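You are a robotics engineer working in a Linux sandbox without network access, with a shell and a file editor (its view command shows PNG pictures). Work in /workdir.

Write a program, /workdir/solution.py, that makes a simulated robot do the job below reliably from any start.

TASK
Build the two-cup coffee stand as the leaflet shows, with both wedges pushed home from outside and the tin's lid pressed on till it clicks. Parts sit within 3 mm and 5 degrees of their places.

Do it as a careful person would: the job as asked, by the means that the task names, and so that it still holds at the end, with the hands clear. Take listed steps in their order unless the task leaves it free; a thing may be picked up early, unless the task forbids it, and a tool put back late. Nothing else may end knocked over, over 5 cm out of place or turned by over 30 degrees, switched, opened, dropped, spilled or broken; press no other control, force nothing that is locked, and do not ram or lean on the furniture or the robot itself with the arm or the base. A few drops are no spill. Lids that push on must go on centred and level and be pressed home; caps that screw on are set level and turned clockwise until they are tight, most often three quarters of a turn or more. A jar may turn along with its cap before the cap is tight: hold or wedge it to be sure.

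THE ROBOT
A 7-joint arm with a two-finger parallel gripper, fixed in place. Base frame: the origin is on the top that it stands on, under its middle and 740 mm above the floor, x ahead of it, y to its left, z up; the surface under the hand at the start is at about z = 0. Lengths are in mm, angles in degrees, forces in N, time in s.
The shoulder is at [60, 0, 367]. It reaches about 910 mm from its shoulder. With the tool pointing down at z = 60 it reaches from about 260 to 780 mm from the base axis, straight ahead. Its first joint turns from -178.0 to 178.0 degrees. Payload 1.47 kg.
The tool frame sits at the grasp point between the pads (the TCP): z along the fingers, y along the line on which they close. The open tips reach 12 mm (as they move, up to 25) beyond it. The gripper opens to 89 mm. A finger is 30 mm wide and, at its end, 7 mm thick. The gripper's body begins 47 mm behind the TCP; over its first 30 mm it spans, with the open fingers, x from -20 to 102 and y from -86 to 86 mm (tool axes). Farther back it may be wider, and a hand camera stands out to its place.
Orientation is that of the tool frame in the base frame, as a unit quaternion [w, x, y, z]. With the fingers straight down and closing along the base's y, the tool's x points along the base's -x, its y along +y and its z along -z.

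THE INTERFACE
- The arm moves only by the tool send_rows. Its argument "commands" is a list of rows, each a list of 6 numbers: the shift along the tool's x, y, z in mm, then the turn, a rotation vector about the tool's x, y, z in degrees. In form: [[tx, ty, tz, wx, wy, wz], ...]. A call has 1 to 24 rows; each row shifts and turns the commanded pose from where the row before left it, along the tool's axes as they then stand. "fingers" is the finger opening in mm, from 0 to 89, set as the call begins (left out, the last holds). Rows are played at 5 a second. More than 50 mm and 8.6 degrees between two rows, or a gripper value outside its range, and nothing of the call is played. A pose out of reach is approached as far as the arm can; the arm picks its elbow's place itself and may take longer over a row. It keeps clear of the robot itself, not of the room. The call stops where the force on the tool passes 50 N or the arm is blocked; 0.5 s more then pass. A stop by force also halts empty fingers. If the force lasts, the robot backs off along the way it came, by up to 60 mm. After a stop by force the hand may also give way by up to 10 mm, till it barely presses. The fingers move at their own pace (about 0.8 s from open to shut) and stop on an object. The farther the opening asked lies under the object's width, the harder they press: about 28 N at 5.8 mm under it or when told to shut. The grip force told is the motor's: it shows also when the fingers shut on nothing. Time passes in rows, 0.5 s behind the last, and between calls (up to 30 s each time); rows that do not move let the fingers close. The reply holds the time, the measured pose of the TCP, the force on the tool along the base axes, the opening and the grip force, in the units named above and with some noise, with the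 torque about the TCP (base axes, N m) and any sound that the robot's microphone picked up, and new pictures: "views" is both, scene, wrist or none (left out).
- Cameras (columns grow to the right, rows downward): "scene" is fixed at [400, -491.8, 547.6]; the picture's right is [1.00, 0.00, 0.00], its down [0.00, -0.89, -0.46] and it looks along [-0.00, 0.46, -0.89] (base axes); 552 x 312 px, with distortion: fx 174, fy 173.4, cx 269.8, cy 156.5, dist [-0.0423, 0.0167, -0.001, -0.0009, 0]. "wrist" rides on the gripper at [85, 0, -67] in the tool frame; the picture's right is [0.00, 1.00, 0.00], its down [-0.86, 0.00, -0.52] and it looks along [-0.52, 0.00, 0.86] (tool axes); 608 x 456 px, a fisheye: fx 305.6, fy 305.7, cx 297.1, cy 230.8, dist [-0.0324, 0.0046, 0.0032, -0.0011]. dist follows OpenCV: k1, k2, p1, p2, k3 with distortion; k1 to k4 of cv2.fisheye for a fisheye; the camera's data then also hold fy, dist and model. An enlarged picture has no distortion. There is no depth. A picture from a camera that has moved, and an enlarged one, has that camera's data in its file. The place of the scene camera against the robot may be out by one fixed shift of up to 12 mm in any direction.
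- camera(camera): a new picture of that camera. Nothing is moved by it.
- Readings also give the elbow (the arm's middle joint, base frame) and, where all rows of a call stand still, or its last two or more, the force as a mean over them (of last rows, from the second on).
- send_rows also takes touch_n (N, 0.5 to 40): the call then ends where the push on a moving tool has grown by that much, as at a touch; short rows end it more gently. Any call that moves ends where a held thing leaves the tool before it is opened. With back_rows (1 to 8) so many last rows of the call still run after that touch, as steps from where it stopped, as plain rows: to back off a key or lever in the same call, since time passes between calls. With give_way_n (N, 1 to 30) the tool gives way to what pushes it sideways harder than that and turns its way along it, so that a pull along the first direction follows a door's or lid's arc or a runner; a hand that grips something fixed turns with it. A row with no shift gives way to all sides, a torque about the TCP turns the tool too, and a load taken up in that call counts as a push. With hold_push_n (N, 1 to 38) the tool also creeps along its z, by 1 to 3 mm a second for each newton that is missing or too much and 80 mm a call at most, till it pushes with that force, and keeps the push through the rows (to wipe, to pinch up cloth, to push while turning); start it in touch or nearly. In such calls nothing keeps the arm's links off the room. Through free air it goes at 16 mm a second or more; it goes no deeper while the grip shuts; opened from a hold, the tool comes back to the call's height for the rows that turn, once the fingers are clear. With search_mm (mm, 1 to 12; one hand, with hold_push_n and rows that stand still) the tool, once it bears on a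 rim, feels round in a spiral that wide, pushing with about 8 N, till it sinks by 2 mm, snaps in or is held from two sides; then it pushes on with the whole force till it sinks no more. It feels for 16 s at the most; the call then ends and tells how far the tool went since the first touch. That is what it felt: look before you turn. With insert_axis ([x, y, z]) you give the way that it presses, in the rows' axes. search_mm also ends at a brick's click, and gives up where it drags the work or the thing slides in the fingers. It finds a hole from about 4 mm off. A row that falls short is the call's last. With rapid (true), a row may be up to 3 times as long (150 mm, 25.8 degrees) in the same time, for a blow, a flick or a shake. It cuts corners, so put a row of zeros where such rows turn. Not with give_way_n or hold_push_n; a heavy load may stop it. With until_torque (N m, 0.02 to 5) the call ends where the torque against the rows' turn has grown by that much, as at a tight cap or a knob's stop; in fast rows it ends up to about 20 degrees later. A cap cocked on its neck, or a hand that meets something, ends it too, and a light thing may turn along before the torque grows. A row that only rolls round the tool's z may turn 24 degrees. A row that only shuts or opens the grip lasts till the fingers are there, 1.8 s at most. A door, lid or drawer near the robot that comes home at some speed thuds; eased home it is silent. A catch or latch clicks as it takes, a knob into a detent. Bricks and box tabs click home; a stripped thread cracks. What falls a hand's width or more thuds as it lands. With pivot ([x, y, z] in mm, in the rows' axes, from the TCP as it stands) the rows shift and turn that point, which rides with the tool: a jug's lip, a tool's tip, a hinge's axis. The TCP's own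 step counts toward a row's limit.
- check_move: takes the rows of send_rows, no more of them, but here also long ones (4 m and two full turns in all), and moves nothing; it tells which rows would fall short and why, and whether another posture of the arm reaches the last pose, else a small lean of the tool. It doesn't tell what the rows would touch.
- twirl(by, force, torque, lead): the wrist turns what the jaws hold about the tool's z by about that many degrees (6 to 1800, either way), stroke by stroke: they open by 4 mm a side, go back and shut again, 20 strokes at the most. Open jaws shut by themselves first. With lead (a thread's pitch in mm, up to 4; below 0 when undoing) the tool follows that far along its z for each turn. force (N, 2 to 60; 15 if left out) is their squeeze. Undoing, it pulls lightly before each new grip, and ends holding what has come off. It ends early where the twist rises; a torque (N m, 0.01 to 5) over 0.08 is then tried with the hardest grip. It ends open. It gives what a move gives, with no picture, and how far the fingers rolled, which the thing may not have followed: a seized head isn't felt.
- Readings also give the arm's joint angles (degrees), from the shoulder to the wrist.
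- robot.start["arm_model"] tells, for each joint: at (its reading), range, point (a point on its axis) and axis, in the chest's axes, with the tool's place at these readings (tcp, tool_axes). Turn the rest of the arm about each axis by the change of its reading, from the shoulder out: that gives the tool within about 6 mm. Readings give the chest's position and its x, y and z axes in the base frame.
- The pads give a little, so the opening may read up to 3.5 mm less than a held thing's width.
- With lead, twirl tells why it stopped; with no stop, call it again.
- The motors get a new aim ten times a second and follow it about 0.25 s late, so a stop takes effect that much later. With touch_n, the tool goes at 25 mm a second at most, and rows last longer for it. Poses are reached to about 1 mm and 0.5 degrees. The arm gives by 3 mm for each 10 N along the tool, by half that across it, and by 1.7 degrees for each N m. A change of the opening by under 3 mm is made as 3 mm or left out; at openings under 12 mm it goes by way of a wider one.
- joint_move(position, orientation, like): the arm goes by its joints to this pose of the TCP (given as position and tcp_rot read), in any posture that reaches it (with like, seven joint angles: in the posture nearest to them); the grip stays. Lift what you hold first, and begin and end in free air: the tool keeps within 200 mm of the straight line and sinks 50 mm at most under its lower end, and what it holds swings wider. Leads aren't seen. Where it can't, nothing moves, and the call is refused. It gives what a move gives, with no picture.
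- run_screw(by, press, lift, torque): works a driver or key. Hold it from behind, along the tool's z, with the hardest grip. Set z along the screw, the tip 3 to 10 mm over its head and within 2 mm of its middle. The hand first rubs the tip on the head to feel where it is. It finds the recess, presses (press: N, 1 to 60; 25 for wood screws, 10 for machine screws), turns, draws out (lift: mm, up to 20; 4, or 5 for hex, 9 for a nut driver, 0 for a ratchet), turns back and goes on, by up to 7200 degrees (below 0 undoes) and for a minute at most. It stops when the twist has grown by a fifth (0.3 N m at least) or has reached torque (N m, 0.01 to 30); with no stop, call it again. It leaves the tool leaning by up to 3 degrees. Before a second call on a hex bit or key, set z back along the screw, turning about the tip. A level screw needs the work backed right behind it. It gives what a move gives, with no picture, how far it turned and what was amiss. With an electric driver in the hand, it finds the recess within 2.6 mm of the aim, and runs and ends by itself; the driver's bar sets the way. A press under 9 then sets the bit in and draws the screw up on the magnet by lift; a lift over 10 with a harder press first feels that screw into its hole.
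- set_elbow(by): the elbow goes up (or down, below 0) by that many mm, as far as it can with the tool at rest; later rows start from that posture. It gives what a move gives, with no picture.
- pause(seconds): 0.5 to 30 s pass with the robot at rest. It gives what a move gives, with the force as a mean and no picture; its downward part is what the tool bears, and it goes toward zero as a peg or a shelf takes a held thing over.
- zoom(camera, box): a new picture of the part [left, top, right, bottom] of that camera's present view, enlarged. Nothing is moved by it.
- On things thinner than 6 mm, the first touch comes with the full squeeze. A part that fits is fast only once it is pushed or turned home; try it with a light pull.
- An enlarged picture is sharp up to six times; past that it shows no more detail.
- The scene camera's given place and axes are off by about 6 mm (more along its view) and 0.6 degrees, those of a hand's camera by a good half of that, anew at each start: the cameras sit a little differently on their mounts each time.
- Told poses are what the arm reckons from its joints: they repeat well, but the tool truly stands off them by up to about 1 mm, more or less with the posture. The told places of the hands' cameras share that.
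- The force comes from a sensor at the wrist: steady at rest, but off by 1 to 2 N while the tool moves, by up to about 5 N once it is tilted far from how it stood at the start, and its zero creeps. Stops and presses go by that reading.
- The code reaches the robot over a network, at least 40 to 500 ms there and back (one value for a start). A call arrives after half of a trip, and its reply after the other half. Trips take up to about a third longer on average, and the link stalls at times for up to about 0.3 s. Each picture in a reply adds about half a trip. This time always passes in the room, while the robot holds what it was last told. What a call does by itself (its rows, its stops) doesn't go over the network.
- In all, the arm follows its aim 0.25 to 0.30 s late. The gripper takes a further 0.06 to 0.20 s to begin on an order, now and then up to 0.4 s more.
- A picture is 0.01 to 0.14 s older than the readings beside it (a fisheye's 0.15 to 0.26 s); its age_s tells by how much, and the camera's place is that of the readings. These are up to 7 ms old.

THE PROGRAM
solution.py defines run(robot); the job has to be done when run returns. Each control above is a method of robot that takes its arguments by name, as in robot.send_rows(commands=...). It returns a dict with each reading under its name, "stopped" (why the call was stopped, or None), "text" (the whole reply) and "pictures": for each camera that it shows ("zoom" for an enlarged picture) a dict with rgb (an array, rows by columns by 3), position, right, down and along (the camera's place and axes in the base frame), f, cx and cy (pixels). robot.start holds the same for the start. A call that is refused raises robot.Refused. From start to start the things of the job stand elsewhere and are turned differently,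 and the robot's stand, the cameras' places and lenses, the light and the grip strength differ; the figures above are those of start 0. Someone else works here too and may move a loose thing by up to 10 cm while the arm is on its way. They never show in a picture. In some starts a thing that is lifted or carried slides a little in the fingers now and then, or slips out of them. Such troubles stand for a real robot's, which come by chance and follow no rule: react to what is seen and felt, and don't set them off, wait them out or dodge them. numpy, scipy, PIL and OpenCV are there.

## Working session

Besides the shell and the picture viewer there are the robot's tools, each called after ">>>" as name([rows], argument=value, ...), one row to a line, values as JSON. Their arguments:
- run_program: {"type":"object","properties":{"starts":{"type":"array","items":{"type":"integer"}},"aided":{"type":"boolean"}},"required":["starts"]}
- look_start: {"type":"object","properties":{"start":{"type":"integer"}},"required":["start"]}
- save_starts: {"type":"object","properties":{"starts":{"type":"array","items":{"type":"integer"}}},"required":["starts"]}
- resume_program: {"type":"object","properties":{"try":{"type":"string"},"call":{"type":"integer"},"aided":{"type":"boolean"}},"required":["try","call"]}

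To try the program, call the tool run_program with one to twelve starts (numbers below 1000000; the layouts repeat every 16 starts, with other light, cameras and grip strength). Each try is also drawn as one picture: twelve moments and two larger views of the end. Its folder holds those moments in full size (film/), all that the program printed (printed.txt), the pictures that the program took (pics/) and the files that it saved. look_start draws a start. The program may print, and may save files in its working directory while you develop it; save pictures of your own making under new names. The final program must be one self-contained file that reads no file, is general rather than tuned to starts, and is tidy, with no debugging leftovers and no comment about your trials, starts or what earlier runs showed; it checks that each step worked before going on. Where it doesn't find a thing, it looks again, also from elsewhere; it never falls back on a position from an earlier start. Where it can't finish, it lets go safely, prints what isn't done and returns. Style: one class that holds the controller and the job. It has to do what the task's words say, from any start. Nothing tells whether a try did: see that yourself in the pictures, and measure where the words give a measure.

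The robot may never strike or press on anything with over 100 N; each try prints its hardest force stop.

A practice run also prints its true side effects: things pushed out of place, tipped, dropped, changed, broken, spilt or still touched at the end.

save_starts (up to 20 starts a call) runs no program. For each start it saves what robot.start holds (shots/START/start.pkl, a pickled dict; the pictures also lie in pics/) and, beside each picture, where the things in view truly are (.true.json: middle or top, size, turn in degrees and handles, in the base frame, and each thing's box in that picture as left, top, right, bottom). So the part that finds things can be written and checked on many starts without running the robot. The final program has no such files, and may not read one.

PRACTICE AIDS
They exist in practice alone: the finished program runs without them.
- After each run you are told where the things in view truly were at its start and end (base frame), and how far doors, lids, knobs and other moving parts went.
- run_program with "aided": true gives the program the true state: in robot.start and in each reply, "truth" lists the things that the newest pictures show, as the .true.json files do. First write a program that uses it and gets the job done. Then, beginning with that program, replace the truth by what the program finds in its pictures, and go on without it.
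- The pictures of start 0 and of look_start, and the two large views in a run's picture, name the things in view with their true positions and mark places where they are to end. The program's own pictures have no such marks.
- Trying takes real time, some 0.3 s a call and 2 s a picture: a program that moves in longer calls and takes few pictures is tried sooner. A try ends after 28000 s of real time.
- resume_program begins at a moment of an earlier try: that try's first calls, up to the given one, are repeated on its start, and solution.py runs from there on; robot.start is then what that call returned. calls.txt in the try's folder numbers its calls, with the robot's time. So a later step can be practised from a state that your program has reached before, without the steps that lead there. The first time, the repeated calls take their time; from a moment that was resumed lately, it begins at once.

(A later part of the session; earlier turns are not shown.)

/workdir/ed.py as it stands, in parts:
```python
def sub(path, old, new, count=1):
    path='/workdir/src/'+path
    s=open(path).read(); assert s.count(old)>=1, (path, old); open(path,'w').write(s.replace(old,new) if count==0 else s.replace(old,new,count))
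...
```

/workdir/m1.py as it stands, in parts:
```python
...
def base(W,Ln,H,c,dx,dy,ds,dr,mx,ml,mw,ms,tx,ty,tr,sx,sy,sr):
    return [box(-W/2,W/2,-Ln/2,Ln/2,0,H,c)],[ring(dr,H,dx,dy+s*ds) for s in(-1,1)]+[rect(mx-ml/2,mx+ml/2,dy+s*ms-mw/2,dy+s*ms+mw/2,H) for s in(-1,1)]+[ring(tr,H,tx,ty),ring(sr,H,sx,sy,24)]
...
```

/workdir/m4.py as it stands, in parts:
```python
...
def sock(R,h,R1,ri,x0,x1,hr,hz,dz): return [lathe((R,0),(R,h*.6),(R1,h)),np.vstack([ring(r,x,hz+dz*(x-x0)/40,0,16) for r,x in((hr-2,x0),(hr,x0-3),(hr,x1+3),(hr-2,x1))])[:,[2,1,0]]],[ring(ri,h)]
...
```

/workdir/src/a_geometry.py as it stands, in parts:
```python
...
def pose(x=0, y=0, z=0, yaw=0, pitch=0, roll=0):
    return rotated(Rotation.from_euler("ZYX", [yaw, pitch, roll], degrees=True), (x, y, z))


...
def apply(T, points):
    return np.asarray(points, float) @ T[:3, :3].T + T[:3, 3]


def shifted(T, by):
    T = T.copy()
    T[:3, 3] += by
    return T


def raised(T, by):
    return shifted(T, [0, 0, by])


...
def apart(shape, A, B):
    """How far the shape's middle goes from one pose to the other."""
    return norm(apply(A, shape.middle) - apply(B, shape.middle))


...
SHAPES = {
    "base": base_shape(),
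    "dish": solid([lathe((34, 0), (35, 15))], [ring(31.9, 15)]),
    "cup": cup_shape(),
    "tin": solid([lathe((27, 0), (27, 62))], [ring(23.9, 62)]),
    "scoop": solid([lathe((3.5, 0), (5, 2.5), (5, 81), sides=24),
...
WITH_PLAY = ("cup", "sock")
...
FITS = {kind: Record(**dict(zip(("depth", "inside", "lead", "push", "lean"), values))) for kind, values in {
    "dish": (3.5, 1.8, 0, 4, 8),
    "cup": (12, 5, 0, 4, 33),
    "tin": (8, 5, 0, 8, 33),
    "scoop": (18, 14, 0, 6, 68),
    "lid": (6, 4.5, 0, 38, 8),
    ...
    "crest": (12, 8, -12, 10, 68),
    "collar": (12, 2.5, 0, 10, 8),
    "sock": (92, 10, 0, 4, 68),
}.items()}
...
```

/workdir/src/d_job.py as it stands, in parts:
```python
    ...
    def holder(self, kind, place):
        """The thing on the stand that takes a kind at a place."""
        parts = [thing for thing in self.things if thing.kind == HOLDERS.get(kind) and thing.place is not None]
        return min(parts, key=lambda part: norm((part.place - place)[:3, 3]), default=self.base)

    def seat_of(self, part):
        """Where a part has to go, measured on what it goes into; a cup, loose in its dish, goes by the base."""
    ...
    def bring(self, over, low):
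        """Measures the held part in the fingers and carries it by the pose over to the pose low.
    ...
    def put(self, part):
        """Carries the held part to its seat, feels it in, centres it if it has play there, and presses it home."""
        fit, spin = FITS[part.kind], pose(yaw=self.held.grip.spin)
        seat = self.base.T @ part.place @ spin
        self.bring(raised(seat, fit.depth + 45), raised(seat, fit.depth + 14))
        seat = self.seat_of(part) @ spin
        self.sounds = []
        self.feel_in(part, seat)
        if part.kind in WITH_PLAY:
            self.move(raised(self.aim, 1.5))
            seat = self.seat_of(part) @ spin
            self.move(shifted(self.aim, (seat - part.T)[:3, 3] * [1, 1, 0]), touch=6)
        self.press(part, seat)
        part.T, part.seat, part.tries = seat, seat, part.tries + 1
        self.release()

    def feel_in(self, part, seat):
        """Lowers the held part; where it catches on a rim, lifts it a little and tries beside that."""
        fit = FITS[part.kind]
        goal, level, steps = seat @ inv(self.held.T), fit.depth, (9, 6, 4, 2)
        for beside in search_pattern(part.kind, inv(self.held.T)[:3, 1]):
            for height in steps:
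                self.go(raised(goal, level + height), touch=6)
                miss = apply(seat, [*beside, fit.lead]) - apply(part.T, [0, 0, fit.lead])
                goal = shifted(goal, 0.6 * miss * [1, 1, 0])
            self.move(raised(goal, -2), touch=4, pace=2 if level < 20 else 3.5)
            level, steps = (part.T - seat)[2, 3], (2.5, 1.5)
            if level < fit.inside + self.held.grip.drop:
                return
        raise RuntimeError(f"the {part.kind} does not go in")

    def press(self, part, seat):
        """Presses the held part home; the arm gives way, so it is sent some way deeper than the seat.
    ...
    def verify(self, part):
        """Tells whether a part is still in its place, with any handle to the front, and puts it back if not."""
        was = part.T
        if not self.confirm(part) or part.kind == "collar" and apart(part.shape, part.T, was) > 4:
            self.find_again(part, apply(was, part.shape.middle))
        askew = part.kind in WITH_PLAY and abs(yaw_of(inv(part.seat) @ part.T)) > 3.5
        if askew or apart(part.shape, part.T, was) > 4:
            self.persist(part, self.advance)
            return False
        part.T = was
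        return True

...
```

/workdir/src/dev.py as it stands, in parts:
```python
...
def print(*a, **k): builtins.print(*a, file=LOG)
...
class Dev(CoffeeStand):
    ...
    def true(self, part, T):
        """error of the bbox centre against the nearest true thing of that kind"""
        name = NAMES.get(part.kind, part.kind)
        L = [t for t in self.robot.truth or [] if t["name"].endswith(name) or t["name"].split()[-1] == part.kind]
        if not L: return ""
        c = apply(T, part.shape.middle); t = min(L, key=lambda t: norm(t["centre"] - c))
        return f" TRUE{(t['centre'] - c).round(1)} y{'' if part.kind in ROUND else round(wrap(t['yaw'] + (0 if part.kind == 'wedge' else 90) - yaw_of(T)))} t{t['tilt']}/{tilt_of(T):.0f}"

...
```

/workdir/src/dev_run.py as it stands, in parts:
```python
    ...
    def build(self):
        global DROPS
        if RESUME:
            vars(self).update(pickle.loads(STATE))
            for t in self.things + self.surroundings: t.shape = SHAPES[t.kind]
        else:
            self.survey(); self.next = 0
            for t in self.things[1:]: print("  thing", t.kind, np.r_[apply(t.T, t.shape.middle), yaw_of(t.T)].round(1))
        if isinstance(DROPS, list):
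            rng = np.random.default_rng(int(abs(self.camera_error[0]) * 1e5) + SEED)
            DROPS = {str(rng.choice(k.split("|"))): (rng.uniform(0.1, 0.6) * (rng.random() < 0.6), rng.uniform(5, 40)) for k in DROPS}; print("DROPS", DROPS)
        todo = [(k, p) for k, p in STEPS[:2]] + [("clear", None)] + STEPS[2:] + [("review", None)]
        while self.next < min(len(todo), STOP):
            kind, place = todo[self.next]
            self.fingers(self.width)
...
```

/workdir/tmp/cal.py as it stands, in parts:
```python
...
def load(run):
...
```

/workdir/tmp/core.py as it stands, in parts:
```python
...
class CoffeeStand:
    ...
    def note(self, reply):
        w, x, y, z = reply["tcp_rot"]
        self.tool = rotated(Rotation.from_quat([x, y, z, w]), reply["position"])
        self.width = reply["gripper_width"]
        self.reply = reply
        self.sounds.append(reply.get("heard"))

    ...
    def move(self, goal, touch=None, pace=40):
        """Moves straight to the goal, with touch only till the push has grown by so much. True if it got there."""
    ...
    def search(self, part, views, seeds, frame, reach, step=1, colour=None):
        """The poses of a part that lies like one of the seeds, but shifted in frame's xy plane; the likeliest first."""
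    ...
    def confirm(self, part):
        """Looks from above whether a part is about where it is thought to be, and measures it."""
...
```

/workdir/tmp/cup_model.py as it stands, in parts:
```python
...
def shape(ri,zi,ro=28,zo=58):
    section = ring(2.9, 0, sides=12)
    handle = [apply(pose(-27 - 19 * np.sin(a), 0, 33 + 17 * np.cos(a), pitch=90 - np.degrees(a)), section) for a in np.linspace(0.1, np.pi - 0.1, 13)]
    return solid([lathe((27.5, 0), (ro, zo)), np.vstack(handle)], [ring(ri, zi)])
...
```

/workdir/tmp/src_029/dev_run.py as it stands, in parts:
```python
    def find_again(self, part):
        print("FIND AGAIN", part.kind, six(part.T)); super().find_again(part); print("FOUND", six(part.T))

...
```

```bash
cd /workdir; python - <<'E'
import json,glob
f=sorted(glob.glob('shots/*/pics/*scene.true.json'))[0]
d=json.load(open(f)); print(type(d)); print(json.dumps(d)[:900])
E
grep -n "truth" src/dev*.py | cut -c1-220
```

```text
<class 'dict'>
{"time_s": 0.0, "things": [{"name": "drip dish", "centre": [319.0, -499.0, 8.0], "size": [70.0, 70.0, 15.0], "yaw": -92.0, "tilt": 0, "foot_top_z": [0.0, 15.0], "box": [226, 233, 252, 262]}, {"name": "enamel cup", "centre": [89.0, -437.0, 29.0], "size": [56.0, 77.0, 58.0], "yaw": -98.0, "tilt": 0, "foot_top_z": [0.0, 58.0], "box": [142, 211, 176, 234]}, {"name": "stand upright", "centre": [440.0, 195.0, 116.0], "size": [18.0, 58.0, 219.0], "yaw": -90.0, "tilt": 0, "foot_top_z": [6.0, 225.0], "box": [271, 23, 287, 75]}, {"name": "locking wedge", "centre": [166.0, -117.0, 12.0], "size": [52.0, 14.0, 24.0], "yaw": -71.0, "tilt": 0, "foot_top_z": [0.0, 24.0], "box": [201, 124, 209, 140]}, {"name": "brass collar", "centre": [174.0, -677.0, 11.0], "size": [60.0, 60.0, 21.0], "yaw": -53.0, "tilt": 0, "foot_top_z": [0.0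, 21.0]}, {"name": "flannel coffee sock", "centre": [433.0, -542.0, 72.0], "s
src/dev.py:17:        s.r = robot; s.start = robot.start; s.Refused = robot.Refused; s.n = RESUME[1] if RESUME else 0; s.truth = None
src/dev.py:26:            if rep.get("truth") and rep.get("pictures"): s.truth = rep["truth"]
src/dev.py:27:            extra = {a: b for a, b in rep.items() if a not in ("stopped", "text", "t", "position", "tcp_rot", "force", "moment", "gripper_width", "finger_force", "joint angles", "elbow", "chest position", "
src/dev.py:33:            if WATCH and name == "send_rows": print("      watch", rep["t"], rep["position"], [(t["centre"], t["tilt"], t["yaw"]) for t in rep["truth"] if WATCH in t["name"]])
src/dev.py:47:            d["things"] = [(t.kind, t.T, t.place) for t in self.things]; d["held"] = bool(self.held); d["truth"] = self.robot.truth
src/dev.py:54:        L = [t for t in self.robot.truth or [] if t["name"].endswith(name) or t["name"].split()[-1] == part.kind]
src/dev_aided.py:5:            self.overlook(np.array(p, float)); self.snap(); seen.append(self.robot.truth)
src/dev_aided.py:11:            self.overlook(np.array(p, float) + [0, L, 0]); self.snap(); seen.append(self.robot.truth)
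src/dev_aided.py:12:            self.snap(np.array(p, float) + [0, L, 0], 110); seen.append(self.robot.truth)
src/dev_collect.py:8:                t = [t for t in self.robot.truth if "base" in t["name"]]
src/dev_x2.py:20:            t = min((t for t in spy.truth if part.kind in t["name"]), key=lambda t: norm(t["centre"] - near))
```

```bash
cd /workdir; cat > solution.py <<'E'
Z=[0.0]*6
def run(robot):
    def show(tag, r=None):
        p = robot.camera(camera="scene")
        print(tag, r and (r["position"], r["force"], r.get("heard"), bool(r["stopped"])), [(t["name"].split()[-1], t["centre"], t["tilt"]) for t in p["truth"] if any(k in t["name"] for k in ("collar","board","crest"))])
    show("start", robot.start)
    robot.pause(seconds=2); show("waited")
    w = robot.start["gripper_width"]
    show("open3", robot.send_rows(commands=[Z]*6, fingers=w+3.1))
    show("open7", robot.send_rows(commands=[Z]*2, fingers=67))
    for i in range(10):
        robot.send_rows(commands=[[0,0,-5,0,0,0],Z])
        r=robot.send_rows(commands=[[0,0,2,0,0,0]]*6+[Z], touch_n=4)
        r=robot.send_rows(commands=[[0,0,1.3,0,0,0]]*9+[Z], touch_n=10)
        show(f"press{i}", r)
    show("up", robot.send_rows(commands=[[0,0,-12,0,0,0]]*3+[Z]))
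E
```

```text
(no output)
```

>>> resume_program(try="077_start94", call=741, aided=true)

```text
start 94: the program ran to its end; ended at 1102 s after 49 calls; force stops 0; side effects: none; picture: runs/078_start94/film.png
truly, at the start (base frame, mm): drip dish middle [206.0, -501.0, 8.0], turned -121.0 degrees; enamel cup middle [88.0, -468.0, 29.0], turned -108.0 degrees; stand upright middle [440.0, 195.0, 116.0], turned -90.0 degrees; locking wedge middle [157.0, -159.0, 12.0], turned -91.0 degrees; brass collar middle [188.0, -711.0, 11.0], turned -89.0 degrees; flannel coffee sock middle [433.0, -542.0, 72.0], turned -90.0 degrees; drip dish middle [312.0, -501.0, 8.0], turned -80.0 degrees; enamel cup middle [144.0, -608.0, 29.0], turned -91.0 degrees; stand upright middle [440.0, 130.0, 116.0], turned -90.0 degrees; locking wedge middle [199.0, -165.0, 12.0], turned 60.0 degrees; brass collar middle [337.0, -733.0, 11.0], turned -82.0 degrees; flannel coffee sock middle [433.0, -628.0, 72.0], turned -90.0 degrees; name rail middle [375.0, 95.0, 36.0], turned -90.0 degrees; stand top board middle [221.0, 117.0, 7.0], turned -79.0 degrees; painted crest middle [445.0, 55.0, 42.0], turned -90.0 degrees; wooden coffee scoop middle [448.0, -17.0, 62.0], turned -90.0 degrees
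truly, at the end (base frame, mm): drip dish middle [298.0, -261.0, 32.0], turned -121.0 degrees; enamel cup middle [286.0, -170.0, 57.0], turned -90.0 degrees; stand upright middle [337.0, -115.0, 120.0], turned -90.0 degrees; locking wedge middle [328.0, -116.0, 215.0], turned -90.0 degrees; brass collar middle [298.0, -171.0, 201.0], turned 60.0 degrees; flannel coffee sock middle [433.0, -542.0, 72.0], turned -90.0 degrees; drip dish middle [298.0, -170.0, 32.0], turned -81.0 degrees; enamel cup middle [286.0, -260.0, 57.0], turned -90.0 degrees; stand upright middle [337.0, -315.0, 120.0], turned -90.0 degrees; locking wedge middle [328.0, -314.0, 215.0], turned 90.0 degrees; brass collar middle [298.0, -260.0, 201.0], turned 37.0 degrees; flannel coffee sock middle [433.0, -628.0, 72.0], turned -90.0 degrees; stand top board middle [313.0, -215.0, 195.0], turned -90.0 degrees; painted crest middle [351.0, -216.0, 220.0], turned -90.0 degrees; wooden coffee scoop middle [358.0, -376.0, 66.0], turned -90.0 degrees; small coffee tin middle [291.0, -377.0, 51.0], turned -78.0 degrees
), ('collar', [298.0, -260.0, 201.0], 0), ('board', [313.0, -215.0, 195.0], 0), ('crest', [351.0, -216.0, 220.0], 0)]
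press0 ([298.2, -260.9, 221.3], [-0.3, 0.5, 0.9], None, True) [('collar', [298.0, -171.0, 200.0], 0), ('collar', [298.0, -260.0, 200.0], 0), ('board', [313.0, -215.0, 195.0], 0), ('crest', [351.0, -216.0, 220.0], 0)]
press1 ([297.9, -260.9, 221.4], [-0.3, 0.7, 1.0], None, True) [('collar', [298.0, -171.0, 200.0], 0), ('collar', [298.0, -260.0, 200.0], 0), ('board', [313.0, -215.0, 195.0], 0), ('crest', [351.0, -216.0, 220.0], 0)]
press2 ([298.2, -260.5, 221.3], [-0.4, 0.5, 0.8], None, True) [('collar', [298.0, -171.0, 200.0], 1), ('collar', [298.0, -260.0, 200.0], 1), ('board', [313.0, -215.0, 195.0], 1), ('crest', [351.0, -216.0, 220.0], 1)]
press3 ([298.1, -261.0, 221.4], [-0.5, 0.9, 1.4], None, True) [('collar', [298.0, -171.0, 200.0], 1), ('collar', [298.0, -260.0, 200.0], 1), ('board', [313.0, -215.0, 195.0], 1), ('crest', [351.0, -216.0, 220.0], 1)]
press4 ([298.5, -260.8, 221.4], [0.0, 0.8, 0.8], None, True) [('collar', [298.0, -171.0, 200.0], 1), ('collar', [298.0, -260.0, 200.0], 1), ('board', [313.0, -215.0, 195.0], 1), ('crest', [351.0, -216.0, 220.0], 1)]
press5 ([298.6, -260.6, 221.5], [-0.3, 1.1, 1.3], None, True) [('collar', [298.0, -171.0, 200.0], 1), ('collar', [298.0, -260.0, 200.0], 1), ('board', [313.0, -215.0, 195.0], 1), ('crest', [351.0, -216.0, 220.0], 1)]
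press6 ([298.5, -260.7, 221.3], [-0.3, 0.9, 1.5], None, True) [('collar', [298.0, -171.0, 200.0], 1), ('collar', [298.0, -260.0, 200.0], 1), ('board', [313.0, -215.0, 195.0], 1), ('crest', [351.0, -216.0, 220.0], 1)]
press7 ([298.4, -260.6, 221.3], [-0.7, 0.8, 1.7], None, True) [('collar', [298.0, -171.0, 200.0], 1), ('collar', [298.0, -260.0, 200.0], 1), ('board', [313.0, -216.0, 195.0], 1), ('crest', [351.0, -216.0, 220.0], 1)]
press8 ([298.4, -260.8, 221.4], [-0.1, 0.8, 1.5], None, True) [('collar', [298.0, -171.0, 200.0], 1), ('collar', [298.0, -260.0, 200.0], 1), ('board', [313.0, -215.0, 195.0], 1), ('crest', [351.0, -216.0, 220.0], 1)]
press9 ([298.2, -260.5, 221.4], [-0.5, 1.1, 1.4], None, True) [('collar', [298.0, -171.0, 200.0], 1), ('collar', [298.0, -260.0, 200.0], 1), ('board', [313.0, -215.0, 195.0], 1), ('crest', [351.0, -216.0, 220.0], 1)]
up ([297.3, -259.8, 257.2], [0.1, 0.5, 0.0], None, False) [('collar', [298.0, -171.0, 201.0], 0), ('collar', [298.0, -260.0, 201.0], 0), ('board', [313.0, -215.0, 195.0], 0), ('crest', [351.0, -216.0, 220.0], 0)]
```

```bash
cd /workdir; head -4 runs/078_start94/printed.txt; cat > solution.py <<'E'
def run(robot):
    p = robot.camera(camera="scene")
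    r = robot.start
    print((r["t"], r["position"], r["force"], r["gripper_width"], r.get("heard")), [(t["name"].split()[-1], t["centre"], t["tilt"]) for t in p["truth"] if any(k in t["name"] for k in ("collar","board","crest","wedge"))])
E
```

```text
start ([297.8, -260.8, 223.2], [0.3, 0.7, 0.2], None, True) [('collar', [298.0, -171.0, 200.0], 0), ('collar', [298.0, -261.0, 205.0], 0), ('board', [313.0, -215.0, 195.0], 0), ('crest', [351.0, -216.0, 220.0], 0)]
waited None [('collar', [298.0, -171.0, 200.0], 0), ('collar', [298.0, -260.0, 205.0], 0), ('board', [313.0, -215.0, 195.0], 0), ('crest', [351.0, -216.0, 220.0], 0)]
open3 ([298.1, -259.9, 223.3], [0.3, 0.7, -0.1], None, False) [('collar', [298.0, -171.0, 201.0], 0), ('collar', [298.0, -260.0, 201.0], 0), ('board', [313.0, -215.0, 195.0], 0), ('crest', [351.0, -216.0, 220.0], 0)]
open7 ([298.1, -259.9, 223.3], [0.4, 0.5, -0.1], None, False) [('collar', [298.0, -171.0, 201.0], 0), ('collar', [298.0, -260.0, 201.0], 0), ('board', [313.0, -215.0, 195.0], 0), ('crest', [351.0, -216.0, 220.0], 0)]
```

>>> resume_program(try="077_start94", call=743, aided=true)

```text
start 94: the program ran to its end; ended at 1055 s after 1 calls; force stops 0; side effects: none; picture: runs/079_start94/film.png
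truly, at the start (base frame, mm): drip dish middle [206.0, -501.0, 8.0], turned -121.0 degrees; enamel cup middle [88.0, -468.0, 29.0], turned -108.0 degrees; stand upright middle [440.0, 195.0, 116.0], turned -90.0 degrees; locking wedge middle [157.0, -159.0, 12.0], turned -91.0 degrees; brass collar middle [188.0, -711.0, 11.0], turned -89.0 degrees; flannel coffee sock middle [433.0, -542.0, 72.0], turned -90.0 degrees; drip dish middle [312.0, -501.0, 8.0], turned -80.0 degrees; enamel cup middle [144.0, -608.0, 29.0], turned -91.0 degrees; stand upright middle [440.0, 130.0, 116.0], turned -90.0 degrees; locking wedge middle [199.0, -165.0, 12.0], turned 60.0 degrees; brass collar middle [337.0, -733.0, 11.0], turned -82.0 degrees; flannel coffee sock middle [433.0, -628.0, 72.0], turned -90.0 degrees; name rail middle [375.0, 95.0, 36.0], turned -90.0 degrees; stand top board middle [221.0, 117.0, 7.0], turned -79.0 degrees; painted crest middle [445.0, 55.0, 42.0], turned -90.0 degrees; wooden coffee scoop middle [448.0, -17.0, 62.0], turned -90.0 degrees
truly, at the end (base frame, mm): drip dish middle [297.0, -261.0, 32.0], turned -121.0 degrees; enamel cup middle [286.0, -170.0, 57.0], turned -90.0 degrees; stand upright middle [337.0, -115.0, 120.0], turned -91.0 degrees; locking wedge middle [328.0, -116.0, 215.0], turned -91.0 degrees; brass collar middle [295.0, -174.0, 210.0], turned 98.0 degrees; flannel coffee sock middle [433.0, -542.0, 72.0], turned -90.0 degrees; drip dish middle [298.0, -170.0, 32.0], turned -81.0 degrees; enamel cup middle [286.0, -260.0, 57.0], turned -90.0 degrees; stand upright middle [337.0, -315.0, 120.0], turned -91.0 degrees; locking wedge middle [328.0, -314.0, 215.0], turned 89.0 degrees; brass collar middle [316.0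, -259.0, 213.0], turned -3.0 degrees; flannel coffee sock middle [433.0, -628.0, 72.0], turned -90.0 degrees; stand top board middle [312.0, -215.0, 195.0], turned -90.0 degrees; painted crest middle [351.0, -215.0, 220.0], turned -90.0 degrees; wooden coffee scoop middle [358.0, -376.0, 66.0], turned -90.0 degrees; small coffee tin middle [291.0, -377.0, 51.0], turned -78.0 degrees
(1054.7, [297.9, -259.8, 223.2], [0.5, 0.5, -0.2], 66.5, None) [('wedge', [328.0, -116.0, 215.0], 1), ('collar', [295.0, -174.0, 210.0], 42), ('wedge', [328.0, -314.0, 215.0], 0), ('collar', [316.0, -259.0, 213.0], 180), ('board', [312.0, -215.0, 195.0], 0), ('crest', [351.0, -215.0, 220.0], 0)]
```

```bash
cd /workdir; cat > solution.py <<'E'
import numpy as np
Z=[0.0]*6
def run(robot):
    def state(r):
        return [(t["name"].split()[-1], [round(x) for x in t["centre"]], t["tilt"], t["yaw"]) for t in r["truth"] if any(k in t["name"] for k in ("collar","board","crest"))]
    last = state(robot.camera(camera="scene"))
    print(last)
    def check(tag, r):
        nonlocal last
        now = state(r)
        if abs(now[0][3]-last[0][3]) > 1 or now[0][2] > 2 or now[1][2] > 3: print(tag, r.get("heard"), now)
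        last = now
        return now[1][2] > 10
    for i in range(120):
        if check(f"drop{i}", robot.send_rows(commands=[Z]*3, fingers=62.7)): break
        r=robot.send_rows(commands=[[0,0,-4.5,0,0,0],Z])
        if check(f"grip{i}", robot.send_rows(commands=[Z], fingers=0)): break
        if check(f"lift{i}", robot.send_rows(commands=[[0,0,-4.5,0,0,0],Z])): break
        if check(f"drop{i}", robot.send_rows(commands=[Z]*3, fingers=62.7)): break
        r=robot.send_rows(commands=[[0,0,9,0,0,0],Z])
        if i%40==0: print(i, r["position"], last)
    print("end", i, last)
E
```

```text
(no output)
```

>>> resume_program(try="077_start94", call=741, aided=true)

```text
start 94: the program ran to its end; ended at 1933 s after 721 calls; force stops 0; side effects: none; picture: runs/080_start94/film.png
truly, at the start (base frame, mm): drip dish middle [206.0, -501.0, 8.0], turned -121.0 degrees; enamel cup middle [88.0, -468.0, 29.0], turned -108.0 degrees; stand upright middle [440.0, 195.0, 116.0], turned -90.0 degrees; locking wedge middle [157.0, -159.0, 12.0], turned -91.0 degrees; brass collar middle [188.0, -711.0, 11.0], turned -89.0 degrees; flannel coffee sock middle [433.0, -542.0, 72.0], turned -90.0 degrees; drip dish middle [312.0, -501.0, 8.0], turned -80.0 degrees; enamel cup middle [144.0, -608.0, 29.0], turned -91.0 degrees; stand upright middle [440.0, 130.0, 116.0], turned -90.0 degrees; locking wedge middle [199.0, -165.0, 12.0], turned 60.0 degrees; brass collar middle [337.0, -733.0, 11.0], turned -82.0 degrees; flannel coffee sock middle [433.0, -628.0, 72.0], turned -90.0 degrees; name rail middle [375.0, 95.0, 36.0], turned -90.0 degrees; stand top board middle [221.0, 117.0, 7.0], turned -79.0 degrees; painted crest middle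 [445.0, 55.0, 42.0], turned -90.0 degrees; wooden coffee scoop middle [448.0, -17.0, 62.0], turned -90.0 degrees
truly, at the end (base frame, mm): drip dish middle [297.0, -261.0, 32.0], turned -121.0 degrees; enamel cup middle [286.0, -170.0, 57.0], turned -90.0 degrees; stand upright middle [337.0, -115.0, 120.0], turned -91.0 degrees; locking wedge middle [328.0, -116.0, 215.0], turned -91.0 degrees; brass collar middle [294.0, -172.0, 208.0], turned 44.0 degrees; flannel coffee sock middle [433.0, -542.0, 72.0], turned -90.0 degrees; drip dish middle [298.0, -170.0, 32.0], turned -81.0 degrees; enamel cup middle [286.0, -260.0, 57.0], turned -90.0 degrees; stand upright middle [337.0, -315.0, 120.0], turned -90.0 degrees; locking wedge middle [328.0, -315.0, 215.0], turned 90.0 degrees; brass collar middle [295.0, -260.0, 201.0], turned 46.0 degrees; flannel coffee sock middle [433.0, -628.0, 72.0], turned -90.0 degrees; stand top board middle [312.0, -215.0, 195.0], turned -90.0 degrees; painted crest middle [350.0, -215.0, 220.0], turned -90.0 degrees; wooden coffee scoop middle [357.0, -376.0, 66.0], turned -90.0 degrees; small coffee tin middle [291.0, -377.0, 51.0], turned -78.0 degrees
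ar', [295, -260, 205], 0, 45.0), ('board', [312, -215, 195], 0, -90.0), ('crest', [350, -215, 220], 0, -90.0)]
drop116 None [('collar', [294, -172, 208], 22, 44.0), ('collar', [295, -260, 201], 0, 45.0), ('board', [312, -215, 195], 0, -90.0), ('crest', [350, -215, 220], 0, -90.0)]
drop117 None [('collar', [294, -172, 208], 22, 44.0), ('collar', [295, -260, 201], 0, 45.0), ('board', [312, -215, 195], 0, -90.0), ('crest', [350, -215, 220], 0, -90.0)]
grip117 None [('collar', [294, -172, 208], 22, 44.0), ('collar', [295, -260, 201], 0, 45.0), ('board', [312, -215, 195], 0, -90.0), ('crest', [350, -215, 220], 0, -90.0)]
lift117 None [('collar', [294, -172, 208], 22, 44.0), ('collar', [295, -260, 205], 0, 45.0), ('board', [312, -215, 195], 0, -90.0), ('crest', [350, -215, 220], 0, -90.0)]
drop117 None [('collar', [294, -172, 208], 22, 44.0), ('collar', [295, -260, 201], 0, 45.0), ('board', [312, -215, 195], 0, -90.0), ('crest', [350, -215, 220], 0, -90.0)]
drop118 None [('collar', [294, -172, 208], 22, 44.0), ('collar', [295, -260, 201], 0, 45.0), ('board', [312, -215, 195], 0, -90.0), ('crest', [350, -215, 220], 0, -90.0)]
grip118 None [('collar', [294, -172, 208], 22, 44.0), ('collar', [295, -260, 201], 0, 45.0), ('board', [312, -215, 195], 0, -90.0), ('crest', [350, -215, 220], 0, -90.0)]
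lift118 None [('collar', [294, -172, 208], 22, 44.0), ('collar', [295, -260, 205], 0, 45.0), ('board', [312, -215, 195], 0, -90.0), ('crest', [350, -215, 220], 0, -90.0)]
drop118 None [('collar', [294, -172, 208], 22, 44.0), ('collar', [295, -260, 201], 0, 45.0), ('board', [312, -215, 195], 0, -90.0), ('crest', [350, -215, 220], 0, -90.0)]
drop119 None [('collar', [294, -172, 208], 22, 44.0), ('collar', [295, -260, 201], 0, 45.0), ('board', [312, -215, 195], 0, -90.0), ('crest', [350, -215, 220], 0, -90.0)]
grip119 None [('collar', [294, -172, 208], 22, 44.0), ('collar', [295, -260, 201], 0, 45.0), ('board', [312, -215, 195], 0, -90.0), ('crest', [350, -215, 220], 0, -90.0)]
lift119 None [('collar', [294, -172, 208], 22, 44.0), ('collar', [295, -260, 205], 0, 45.0), ('board', [312, -215, 195], 0, -90.0), ('crest', [350, -215, 220], 0, -90.0)]
drop119 None [('collar', [294, -172, 208], 22, 44.0), ('collar', [295, -260, 201], 0, 46.0), ('board', [312, -215, 195], 0, -90.0), ('crest', [350, -215, 220], 0, -90.0)]
end 119 [('collar', [294, -172, 208], 22, 44.0), ('collar', [295, -260, 201], 0, 46.0), ('board', [312, -215, 195], 0, -90.0), ('crest', [350, -215, 220], 0, -90.0)]
```

```bash
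cd /workdir; python - <<'E'
import re
last=None
for l in open('runs/080_start94/printed.txt'):
    m=re.search(r"\('collar', (\[[^\]]*\]), (\d+), ([-\d.]+)",l)
    k=(int(m[2])//3,round(float(m[3])/3))
    if k!=last: print(l.strip()[:210])
    last=k
E
sed -n 215,260p src/a_geometry.py; sed -n 322,338p src/a_geometry.py
```

```text
[('collar', [298, -171, 200], 0, 60.0), ('collar', [298, -261, 205], 0, 36.0), ('board', [313, -215, 195], 0, -90.0), ('crest', [351, -216, 220], 0, -90.0)]
drop25 None [('collar', [295, -172, 208], 23, 44.0), ('collar', [298, -260, 201], 0, 47.0), ('board', [312, -215, 195], 0, -90.0), ('crest', [351, -216, 220], 1, -90.0)]
grip57 None [('collar', [294, -172, 208], 23, 43.0), ('collar', [295, -260, 200], 0, 45.0), ('board', [312, -215, 195], 0, -90.0), ('crest', [350, -215, 220], 0, -90.0)]
lift57 None [('collar', [294, -172, 208], 23, 44.0), ('collar', [295, -260, 205], 0, 45.0), ('board', [312, -215, 195], 0, -90.0), ('crest', [350, -215, 220], 0, -90.0)]


def fingertips_shape():
    """The tips of the wide open fingers, exact enough to calibrate the camera on."""
    finger = [box(-14, 14, 44.9, 47, -24, 10.7), box(-15, 15, 47, 52.7, -24, 11.2), box(-9, 9, 52.7, 57.5, -24, 1.5)]
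    shape = solid(finger + [piece * [1, -1, 1] for piece in finger], step=0.7)
    x, y, z = shape.points[:, 0], np.abs(shape.points[:, 1]), shape.points[:, 2]
    backs, ends = (np.abs(x) > 10) & (y > 52.6) & (z > 3), (y > 47.1) & (z > 11.1)
    pads = (y < 45) & ((z > 10.6) | (x < 0) & (z > -18))
    for name in ("points", "along", "face", "other_face", "rim"):
        setattr(shape, name, getattr(shape, name)[backs | ends | pads])
    return shape


# The parts' own axes are those they have on the stand: x to its back, z up.
def base_shape():
    rims = [ring(36.5, 0, -18, y) for y in (-10, 80)] + [rect(4.4, 39.6, y - 9.6, y + 9.6, 0) for y in (-65, 135)]
    rims += [ring(28.2, 0, -24, -126), ring(5.8, 0, 40, -126, 24)]
    return solid([box(-67.5, 67.5, -165, 165, -25, 0, 8)], rims)


def board_shape():
    rims = [ring(26.5, 14, -15.5, y) for y in (-45, 45)] + [rect(1, 30, y - 9.6, y + 9.6, 14) for y in (-100, 100)]
    return solid([box(-57.5, 57.5, -130, 130, 0, 14, 7)], rims + [rect(35, 42, -20.5, 20.5, 14)])


def upright_shape():
    pieces = [box(-17, 17, -9, 9, -16, 0), prism([(-29, 0), (-29, 23), (-17, 51.5), (29, 51.5), (29, 0)], 9),
              box(-17, 29, -9, 9, 51.5, 107),
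              prism([(-17, 107), (-29, 137), (-29, 161.5), (11.5, 161.5), (11.5, 107)], 9),
              box(11.5, 20.6, -9, 9, 107, 133.4), box(20.6, 29, -9, 9, 107, 161.5),
              np.vstack([box(-23, 5, -9, 9, 161.5, 199), rect(-20.5, 2.5, -6.5, 6.5, 203)])]
    hole = np.array([(-14.6, 9, 174.3), (-14.6, 9, 189.3), (-3.6, 9, 189.3), (-3.6, 9, 174.3)])
    return solid(pieces, [hole, hole[::-1] * [1, -1, 1]])


def wedge_shape():
    blade = [prism([(-1, 0), (-1, 12.8), (29.1, 0), (29.1, 9.6)], 5.1), prism([(36.2, 0), (36.2, 7.1)], 3)]
    return solid([box(-15.8, -0.2, -6.8, 6.8, 0.2, 23.8), np.vstack(blade)], step=1)


def crest_shape():
    arc = [(45 * np.cos(a), 8 + 40 * np.sin(a)) for a in np.linspace(0, np.pi, 11)]
    return solid([prism([(-45, 0), (45, 0)] + arc, 3)[:, [1, 0, 2]], box(-3, 3, -20, 20, -12, 0)])


               for rack, held in RACKS.items()})

# Each part's kind and its place, seen from the middle of the base's top, in the leaflet's order.
STEPS = [
    ("dish", pose(-18, 80, -3.3)), ("dish", pose(-18, -10, -3.3)),
    ("cup", pose(-18, 80, -0.2)), ("cup", pose(-18, -10, -0.2)),
    ("tin", pose(-24, -126, -8)),
    ("scoop", pose(40, -126, -18)), ("lid", pose(-24, -126, 48)),
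    ("upright", pose(22, -65, 0)), ("upright", pose(22, 135, 0)),
    ("rail", pose(38, 35, 113.5)),
    ("board", pose(-2.5, 35, 161.5)),
    ("wedge", pose(12.9, 144, 175.5, -90)), ("wedge", pose(12.9, -74, 175.5, 90)),
    ("crest", pose(36, 35, 175.5)),
    ("collar", pose(-18, 80, 163.5)), ("collar", pose(-18, -10, 163.5)),
    ("sock", pose(-18, 80, 184.5)), ("sock", pose(-18, -10, 184.5)),
]
```

```bash
cd /workdir; cat > solution.py <<'E'
import numpy as np
Z=[0.0]*6
def run(robot):
    def show(tag, r):
        print(tag, r["position"], r["force"], r["moment"], bool(r["stopped"]), [(t["name"].split()[-1], t["centre"], t["tilt"], t["yaw"], t["foot_top_z"]) for t in r["truth"] if any(k in t["name"] for k in ("collar","sock")) and abs(t["centre"][1]+170)<30])
    show("start", dict(robot.start, truth=robot.camera(camera="scene")["truth"]))
    for dx,dy in ((0,0),(1.5,0),(-1.5,0),(0,1.5),(0,-1.5),(0,0)):
        r = robot.send_rows(commands=[Z])
        p = r["position"]
        robot.send_rows(commands=[[0,0,p[2]-238,0,0,0],Z])
        robot.send_rows(commands=[[238.3+dx-p[0],-(-171.1+dy-p[1]),0,0,0,0],Z])
        show((dx,dy), robot.send_rows(commands=[[0,0,1.2,0,0,0]]*12+[Z], touch_n=4))
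    show("open", robot.send_rows(commands=[Z]*6, fingers=14.3))
    show("open", robot.send_rows(commands=[Z]*6, fingers=19))
E
```

```text
(no output)
```

>>> resume_program(try="077_start90", call=800, aided=true)

```text
start 90: the program ran to its end; ended at 1436 s after 27 calls; force stops 0; side effects: none; picture: runs/081_start90/film.png
truly, at the start (base frame, mm): drip dish middle [293.0, -472.0, 8.0], turned -100.0 degrees; enamel cup middle [169.0, -500.0, 29.0], turned -80.0 degrees; stand upright middle [440.0, 195.0, 116.0], turned -90.0 degrees; locking wedge middle [132.0, -154.0, 12.0], turned -68.0 degrees; brass collar middle [184.0, -715.0, 11.0], turned -68.0 degrees; flannel coffee sock middle [433.0, -542.0, 72.0], turned -90.0 degrees; drip dish middle [286.0, -611.0, 8.0], turned -87.0 degrees; enamel cup middle [126.0, -614.0, 29.0], turned -60.0 degrees; stand upright middle [440.0, 130.0, 116.0], turned -90.0 degrees; locking wedge middle [203.0, -187.0, 12.0], turned 73.0 degrees; brass collar middle [353.0, -721.0, 11.0], turned -104.0 degrees; flannel coffee sock middle [433.0, -628.0, 72.0], turned -90.0 degrees; name rail middle [375.0, 95.0, 36.0], turned -90.0 degrees; stand top board middle [250.0, 107.0, 7.0], turned -79.0 degrees; painted crest middle [445.0, 55.0, 42.0], turned -90.0 degrees; wooden coffee scoop middle [448.0, -17.0, 62.0], turned -90.0 degrees
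truly, at the end (base frame, mm): enamel cup middle [288.0, -170.0, 57.0], turned -91.0 degrees; stand upright middle [337.0, -115.0, 120.0], turned -90.0 degrees; locking wedge middle [328.0, -314.0, 215.0], turned 90.0 degrees; brass collar middle [297.0, -261.0, 201.0], turned -12.0 degrees; flannel coffee sock middle [270.0, -171.0, 173.0], turned -90.0 degrees; stand upright middle [337.0, -315.0, 120.0], turned -90.0 degrees; locking wedge middle [328.0, -115.0, 215.0], turned -90.0 degrees; brass collar middle [298.0, -171.0, 201.0], turned -79.0 degrees; flannel coffee sock middle [433.0, -628.0, 72.0], turned -90.0 degrees; stand top board middle [312.0, -215.0, 195.0], turned -90.0 degrees; painted crest middle [351.0, -216.0, 220.0], turned -90.0 degrees; wooden coffee scoop middle [358.0, -376.0, 66.0], turned -90.0 degrees; small coffee tin middle [290.0, -377.0, 51.0], turned -113.0 degrees; coffee tin lid middle [290.0, -377.0, 90.0], turned -83.0 degrees; coffee stand base middle [315.0, -250.0, 14.0], turned -90.0 degrees
start [238.5, -170.9, 233.1] [-0.5, 1.3, 0.3] [-0.18, -0.03, 0.0] True [('sock', [268.0, -171.0, 177.0], 4, -90.0, [120.0, 233.0]), ('collar', [298.0, -171.0, 201.0], 0, -79.0, [190.0, 211.0])]
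(0, 0) [238.9, -171.1, 233.3] [-0.2, 1.4, 0.8] [-0.21, 0.0, 0.01] True [('sock', [269.0, -171.0, 177.0], 4, -90.0, [120.0, 233.0]), ('collar', [298.0, -171.0, 201.0], 0, -79.0, [190.0, 211.0])]
(1.5, 0) [240.2, -171.7, 232.8] [0.2, 1.3, 0.5] [-0.2, 0.0, 0.01] True [('sock', [270.0, -172.0, 176.0], 4, -90.0, [120.0, 233.0]), ('collar', [298.0, -171.0, 201.0], 0, -79.0, [190.0, 211.0])]
(-1.5, 0) [237.4, -171.4, 233.2] [-0.5, 1.3, 0.7] [-0.21, -0.04, -0.01] True [('sock', [267.0, -171.0, 177.0], 4, -90.0, [120.0, 233.0]), ('collar', [298.0, -171.0, 201.0], 0, -79.0, [190.0, 211.0])]
(0, 1.5) [238.6, -169.5, 232.8] [-0.5, 1.4, 0.1] [-0.21, -0.03, 0.01] True [('sock', [269.0, -169.0, 176.0], 4, -90.0, [120.0, 233.0]), ('collar', [298.0, -171.0, 201.0], 0, -79.0, [190.0, 211.0])]
(0, -1.5) [238.7, -172.4, 232.9] [-0.7, 1.5, 0.7] [-0.22, -0.08, 0.01] True [('sock', [269.0, -173.0, 176.0], 4, -90.0, [120.0, 233.0]), ('collar', [297.0, -171.0, 201.0], 0, -79.0, [190.0, 211.0])]
(0, 0) [238.2, -171.2, 232.9] [-0.4, 1.1, 0.3] [-0.17, -0.02, 0.01] True [('sock', [268.0, -171.0, 176.0], 4, -90.0, [120.0, 233.0]), ('collar', [298.0, -171.0, 201.0], 0, -79.0, [190.0, 211.0])]
open [237.6, -170.8, 233.2] [-0.4, 1.3, 0.5] [-0.22, -0.04, -0.01] False [('sock', [270.0, -171.0, 173.0], 0, -90.0, [120.0, 226.0]), ('collar', [298.0, -171.0, 201.0], 0, -79.0, [190.0, 211.0])]
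open [237.6, -170.8, 233.2] [-0.1, 1.3, 0.3] [-0.21, 0.0, -0.01] False [('sock', [270.0, -171.0, 173.0], 0, -90.0, [120.0, 226.0]), ('collar', [298.0, -171.0, 201.0], 0, -79.0, [190.0, 211.0])]
```

```bash
cd /workdir; cp -r src tmp/src_077; python - <<'E'
from ed import *
sub(D,'''        """Carries the held part to its seat, feels it in, centres it if it has play there, and presses it home."""
        fit, spin = FITS[part.kind], pose(yaw=self.held.grip.spin)
        seat = self.base.T @ part.place @ spin
        self.bring(raised(seat, fit.depth + 45), raised(seat, fit.depth + 14))
        seat = self.seat_of(part) @ spin
        self.sounds = []
        self.feel_in(part, seat)
        if part.kind in WITH_PLAY:
            self.move(raised(self.aim, 1.5))
            seat = self.seat_of(part) @ spin
            self.move(shifted(self.aim, (seat - part.T)[:3, 3] * [1, 1, 0]), touch=6)
        self.press(part, seat)
''','''        """Carries the held part to its seat, feels it in, centres it if it has play there, and presses it home.

        After a trouble on the way in, it is drawn straight out again.
        """
        fit, spin = FITS[part.kind], pose(yaw=self.held.grip.spin)
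        seat = self.base.T @ part.place @ spin
        self.bring(raised(seat, fit.depth + 45), raised(seat, fit.depth + 14))
        seat, entry, self.sounds = self.seat_of(part) @ spin, self.aim, []
        try:
            self.feel_in(part, seat)
            if part.kind in WITH_PLAY:
                seat = self.seat_of(part) @ spin
                self.move(shifted(self.aim, (seat - part.T)[:3, 3] * [1, 1, 0]), touch=6)
            if fit.push:
                self.press(part, seat)
        except RuntimeError:
            self.move(raised(self.aim, (entry - self.aim)[2, 3]), touch=15, pace=8)
            raise
''')
sub(D,'''        """Lowers the held part; where it catches on a rim, lifts it a little and tries beside that."""
        fit = FITS[part.kind]
''','''        """Lowers the held part; where it catches on a rim, lifts it a little and tries beside that.

        One with play is left hanging just over its seat.
        """
        fit, end = FITS[part.kind], 1.5 if part.kind in WITH_PLAY else -2
''')
sub(D,"self.move(raised(goal, -2), touch=4, pace=2 if","self.move(raised(goal, end), touch=4, pace=2 if")
sub(A,'''    "collar": (12, 2.5, 0, 10, 8),
    "sock": (92, 10, 0, 4, 68),''','''    "collar": (12, 2.5, 0, 0, 8),
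    "sock": (92, 12, 0, 0, 68),''')
sub(D,'''        """Tells whether a part is still in its place, with any handle to the front, and puts it back if not."""
        was = part.T
        if not self.confirm(part) or part.kind == "collar" and apart(part.shape, part.T, was) > 4:
            self.find_again(part, apply(was, part.shape.middle))
''','''        """Tells whether a part is still in its place, with any handle to the front, and puts it back if not.

        A collar takes two views to tell which way up it is, and may have come out along with its sock.
        """
        was = part.T
        if part.kind == "collar" or not self.confirm(part):
            self.find_again(part, apply(was, part.shape.middle))
        if part.kind == "sock" and apart(part.shape, part.T, was) > 80:
            self.verify(self.holder(part.kind, part.place))
''')
sub('src/dev_run.py','''t.shape = SHAPES[t.kind]
''','''t.shape = SHAPES[t.kind]
            self.note(self.robot.start); self.aim = self.aim if norm(self.aim - self.tool) < 3 and norm((self.aim - self.tool)[:3, :3]) < 0.05 else self.tool
''')
E
grep -n -A6 "^def apart" src/*.py; sed -n 351,353p src/a_geometry.py; cat mk.sh; ./mk.sh 'RESUME=("077_start94",783);VERBOSE=1;SAVE=1'
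```

```text
src/a_geometry.py:168:def apart(shape, A, B):
src/a_geometry.py-169-    """How far the shape's middle goes from one pose to the other."""
src/a_geometry.py-170-    return norm(apply(A, shape.middle) - apply(B, shape.middle))
src/a_geometry.py-171-
src/a_geometry.py-172-
src/a_geometry.py-173-def contains(thing, point):
src/a_geometry.py-174-    return any(depth_outside(apply(inv(thing.T), [point]), planes)[0] < 0 for planes in thing.shape.planes)
# How a kind goes in: from what height over its seat, below what height nothing can catch it any more, the height of
# its leading end in its own axes, the push that sends it home, and how far the hand may lean then.
FITS = {kind: Record(**dict(zip(("depth", "inside", "lead", "push", "lean"), values))) for kind, values in {
#!/bin/bash
# usage: mk.sh 'RESUME=None;STOP=99;...' [files]
cd /workdir/src
{ cat a_geometry.py b_vision.py b2_colour.py c_class.py d_job.py; echo; echo "RESUME=None;STOP=99;VERBOSE=0;SAVE=1;LAYOUT=0;WATCH=None;DROPS={};SEED=0;PERTURB={}"; echo "$1"
python - "$1" <<'P'
import sys,pickle,re,numpy as np
RESUME=None; exec(sys.argv[1])
if RESUME:
    S={}
    for run,call in RESUME if isinstance(RESUME,list) else [RESUME]:
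        t=float(re.search(rf'call {call} t ([\d.]+)',open(f'/workdir/runs/{run}/log.txt').read())[1])
        S[t]=((run,call),open(f'/workdir/runs/{run}/state{call}.pkl','rb').read())
    print('STATES =',S)
    w=pickle.load(open('/workdir/shots/0/start.pkl','rb'))['pictures']['wrist']
    print('LENS =',{k:np.array(v).tolist() for k,v in w.items() if k!='rgb'})
P
cat dev.py ${2:-dev_run.py}; } > ../solution.py
python -m py_compile ../solution.pyTraceback (most recent call last):
  File "<stdin>", line 59, in <module>
  File "/workdir/ed.py", line 3, in sub
    s=open(path).read(); assert s.count(old)>=1, (path, old); open(path,'w').write(s.replace(old,new) if count==0 else s.replace(old,new,count))
      ~~~~^^^^^^
FileNotFoundError: [Errno 2] No such file or directory: '/workdir/src/src/dev_run.py'
```

>>> resume_program(try="077_start94", call=746, aided=true)

```text
start 94: the program ran to its end; ended at 1584 s after 300 calls; force stops 0; side effects: none; picture: runs/082_start94/film.png
truly, at the start (base frame, mm): drip dish middle [206.0, -501.0, 8.0], turned -121.0 degrees; enamel cup middle [88.0, -468.0, 29.0], turned -108.0 degrees; stand upright middle [440.0, 195.0, 116.0], turned -90.0 degrees; locking wedge middle [157.0, -159.0, 12.0], turned -91.0 degrees; brass collar middle [188.0, -711.0, 11.0], turned -89.0 degrees; flannel coffee sock middle [433.0, -542.0, 72.0], turned -90.0 degrees; drip dish middle [312.0, -501.0, 8.0], turned -80.0 degrees; enamel cup middle [144.0, -608.0, 29.0], turned -91.0 degrees; stand upright middle [440.0, 130.0, 116.0], turned -90.0 degrees; locking wedge middle [199.0, -165.0, 12.0], turned 60.0 degrees; brass collar middle [337.0, -733.0, 11.0], turned -82.0 degrees; flannel coffee sock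 middle [433.0, -628.0, 72.0], turned -90.0 degrees; name rail middle [375.0, 95.0, 36.0], turned -90.0 degrees; stand top board middle [221.0, 117.0, 7.0], turned -79.0 degrees; painted crest middle [445.0, 55.0, 42.0], turned -90.0 degrees; wooden coffee scoop middle [448.0, -17.0, 62.0], turned -90.0 degrees
truly, at the end (base frame, mm): drip dish middle [298.0, -261.0, 32.0], turned -121.0 degrees; enamel cup middle [286.0, -170.0, 57.0], turned -90.0 degrees; stand upright middle [337.0, -115.0, 120.0], turned -90.0 degrees; locking wedge middle [328.0, -116.0, 215.0], turned -91.0 degrees; brass collar middle [157.0, -405.0, 11.0], turned 104.0 degrees; flannel coffee sock middle [433.0, -542.0, 72.0], turned -90.0 degrees; drip dish middle [298.0, -170.0, 32.0], turned -81.0 degrees; enamel cup middle [286.0, -260.0, 57.0], turned -90.0 degrees; stand upright middle [337.0, -315.0, 120.0], turned -91.0 degrees; locking wedge middle [328.0, -314.0, 215.0], turned 89.0 degrees; brass collar middle [316.0, -259.0, 213.0], turned -3.0 degrees; flannel coffee sock middle [433.0, -628.0, 72.0], turned -90.0 degrees; stand top board middle [312.0, -215.0, 195.0], turned -90.0 degrees; painted crest middle [351.0, -215.0, 220.0], turned -90.0 degrees; wooden coffee scoop middle [358.0, -376.0, 66.0], turned -90.0 degrees; small coffee tin middle [291.0, -377.0, 51.0], turned -78.0 degrees
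trouble 815 there is no free spot for the collar
trouble 837 there is no free spot for the collar
trouble 859 there is no free spot for the collar
trouble 881 there is no free spot for the collar
trouble 903 there is no free spot for the collar
gave up sock there is no free spot for the collar
trouble 1008 a move ended early: stopped in row 2: the force on the tool changed by
trouble 1018 a move ended early: stopped in row 2: the force on the tool changed by
trouble 1029 a move ended early: stopped in row 2: the force on the tool changed by
trouble 1040 a move ended early: stopped in row 2: the force on the tool changed by
trouble 1051 a move ended early: stopped in row 2: the force on the tool changed by
gave up sock a move ended early: stopped in row 2: the force on the tool
```

>>> resume_program(try="077_start94", call=782, aided=true)

```text
start 94: the program ran to its end; ended at 1531 s after 267 calls; force stops 0; side effects: none; picture: runs/083_start94/film.png
truly, at the start (base frame, mm): drip dish middle [206.0, -501.0, 8.0], turned -121.0 degrees; enamel cup middle [88.0, -468.0, 29.0], turned -108.0 degrees; stand upright middle [440.0, 195.0, 116.0], turned -90.0 degrees; locking wedge middle [157.0, -159.0, 12.0], turned -91.0 degrees; brass collar middle [188.0, -711.0, 11.0], turned -89.0 degrees; flannel coffee sock middle [433.0, -542.0, 72.0], turned -90.0 degrees; drip dish middle [312.0, -501.0, 8.0], turned -80.0 degrees; enamel cup middle [144.0, -608.0, 29.0], turned -91.0 degrees; stand upright middle [440.0, 130.0, 116.0], turned -90.0 degrees; locking wedge middle [199.0, -165.0, 12.0], turned 60.0 degrees; brass collar middle [337.0, -733.0, 11.0], turned -82.0 degrees; flannel coffee sock middle [433.0, -628.0, 72.0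], turned -90.0 degrees; name rail middle [375.0, 95.0, 36.0], turned -90.0 degrees; stand top board middle [221.0, 117.0, 7.0], turned -79.0 degrees; painted crest middle [445.0, 55.0, 42.0], turned -90.0 degrees; wooden coffee scoop middle [448.0, -17.0, 62.0], turned -90.0 degrees
truly, at the end (base frame, mm): drip dish middle [298.0, -261.0, 32.0], turned -121.0 degrees; enamel cup middle [286.0, -170.0, 57.0], turned -90.0 degrees; stand upright middle [337.0, -115.0, 120.0], turned -90.0 degrees; locking wedge middle [328.0, -116.0, 215.0], turned -90.0 degrees; brass collar middle [298.0, -171.0, 200.0], turned 126.0 degrees; flannel coffee sock middle [272.0, -171.0, 173.0], turned -90.0 degrees; drip dish middle [298.0, -170.0, 32.0], turned -81.0 degrees; enamel cup middle [286.0, -260.0, 57.0], turned -90.0 degrees; stand upright middle [337.0, -315.0, 120.0], turned -91.0 degrees; locking wedge middle [328.0, -314.0, 215.0], turned 89.0 degrees; brass collar middle [298.0, -260.0, 200.0], turned -65.0 degrees; flannel coffee sock middle [272.0, -260.0, 173.0], turned -90.0 degrees; stand top board middle [313.0, -215.0, 195.0], turned -90.0 degrees; painted crest middle [351.0, -215.0, 220.0], turned -90.0 degrees; wooden coffee scoop middle [358.0, -376.0, 66.0], turned -90.0 degrees; small coffee tin middle [291.0, -377.0, 51.0], turned -78.0 degrees
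```

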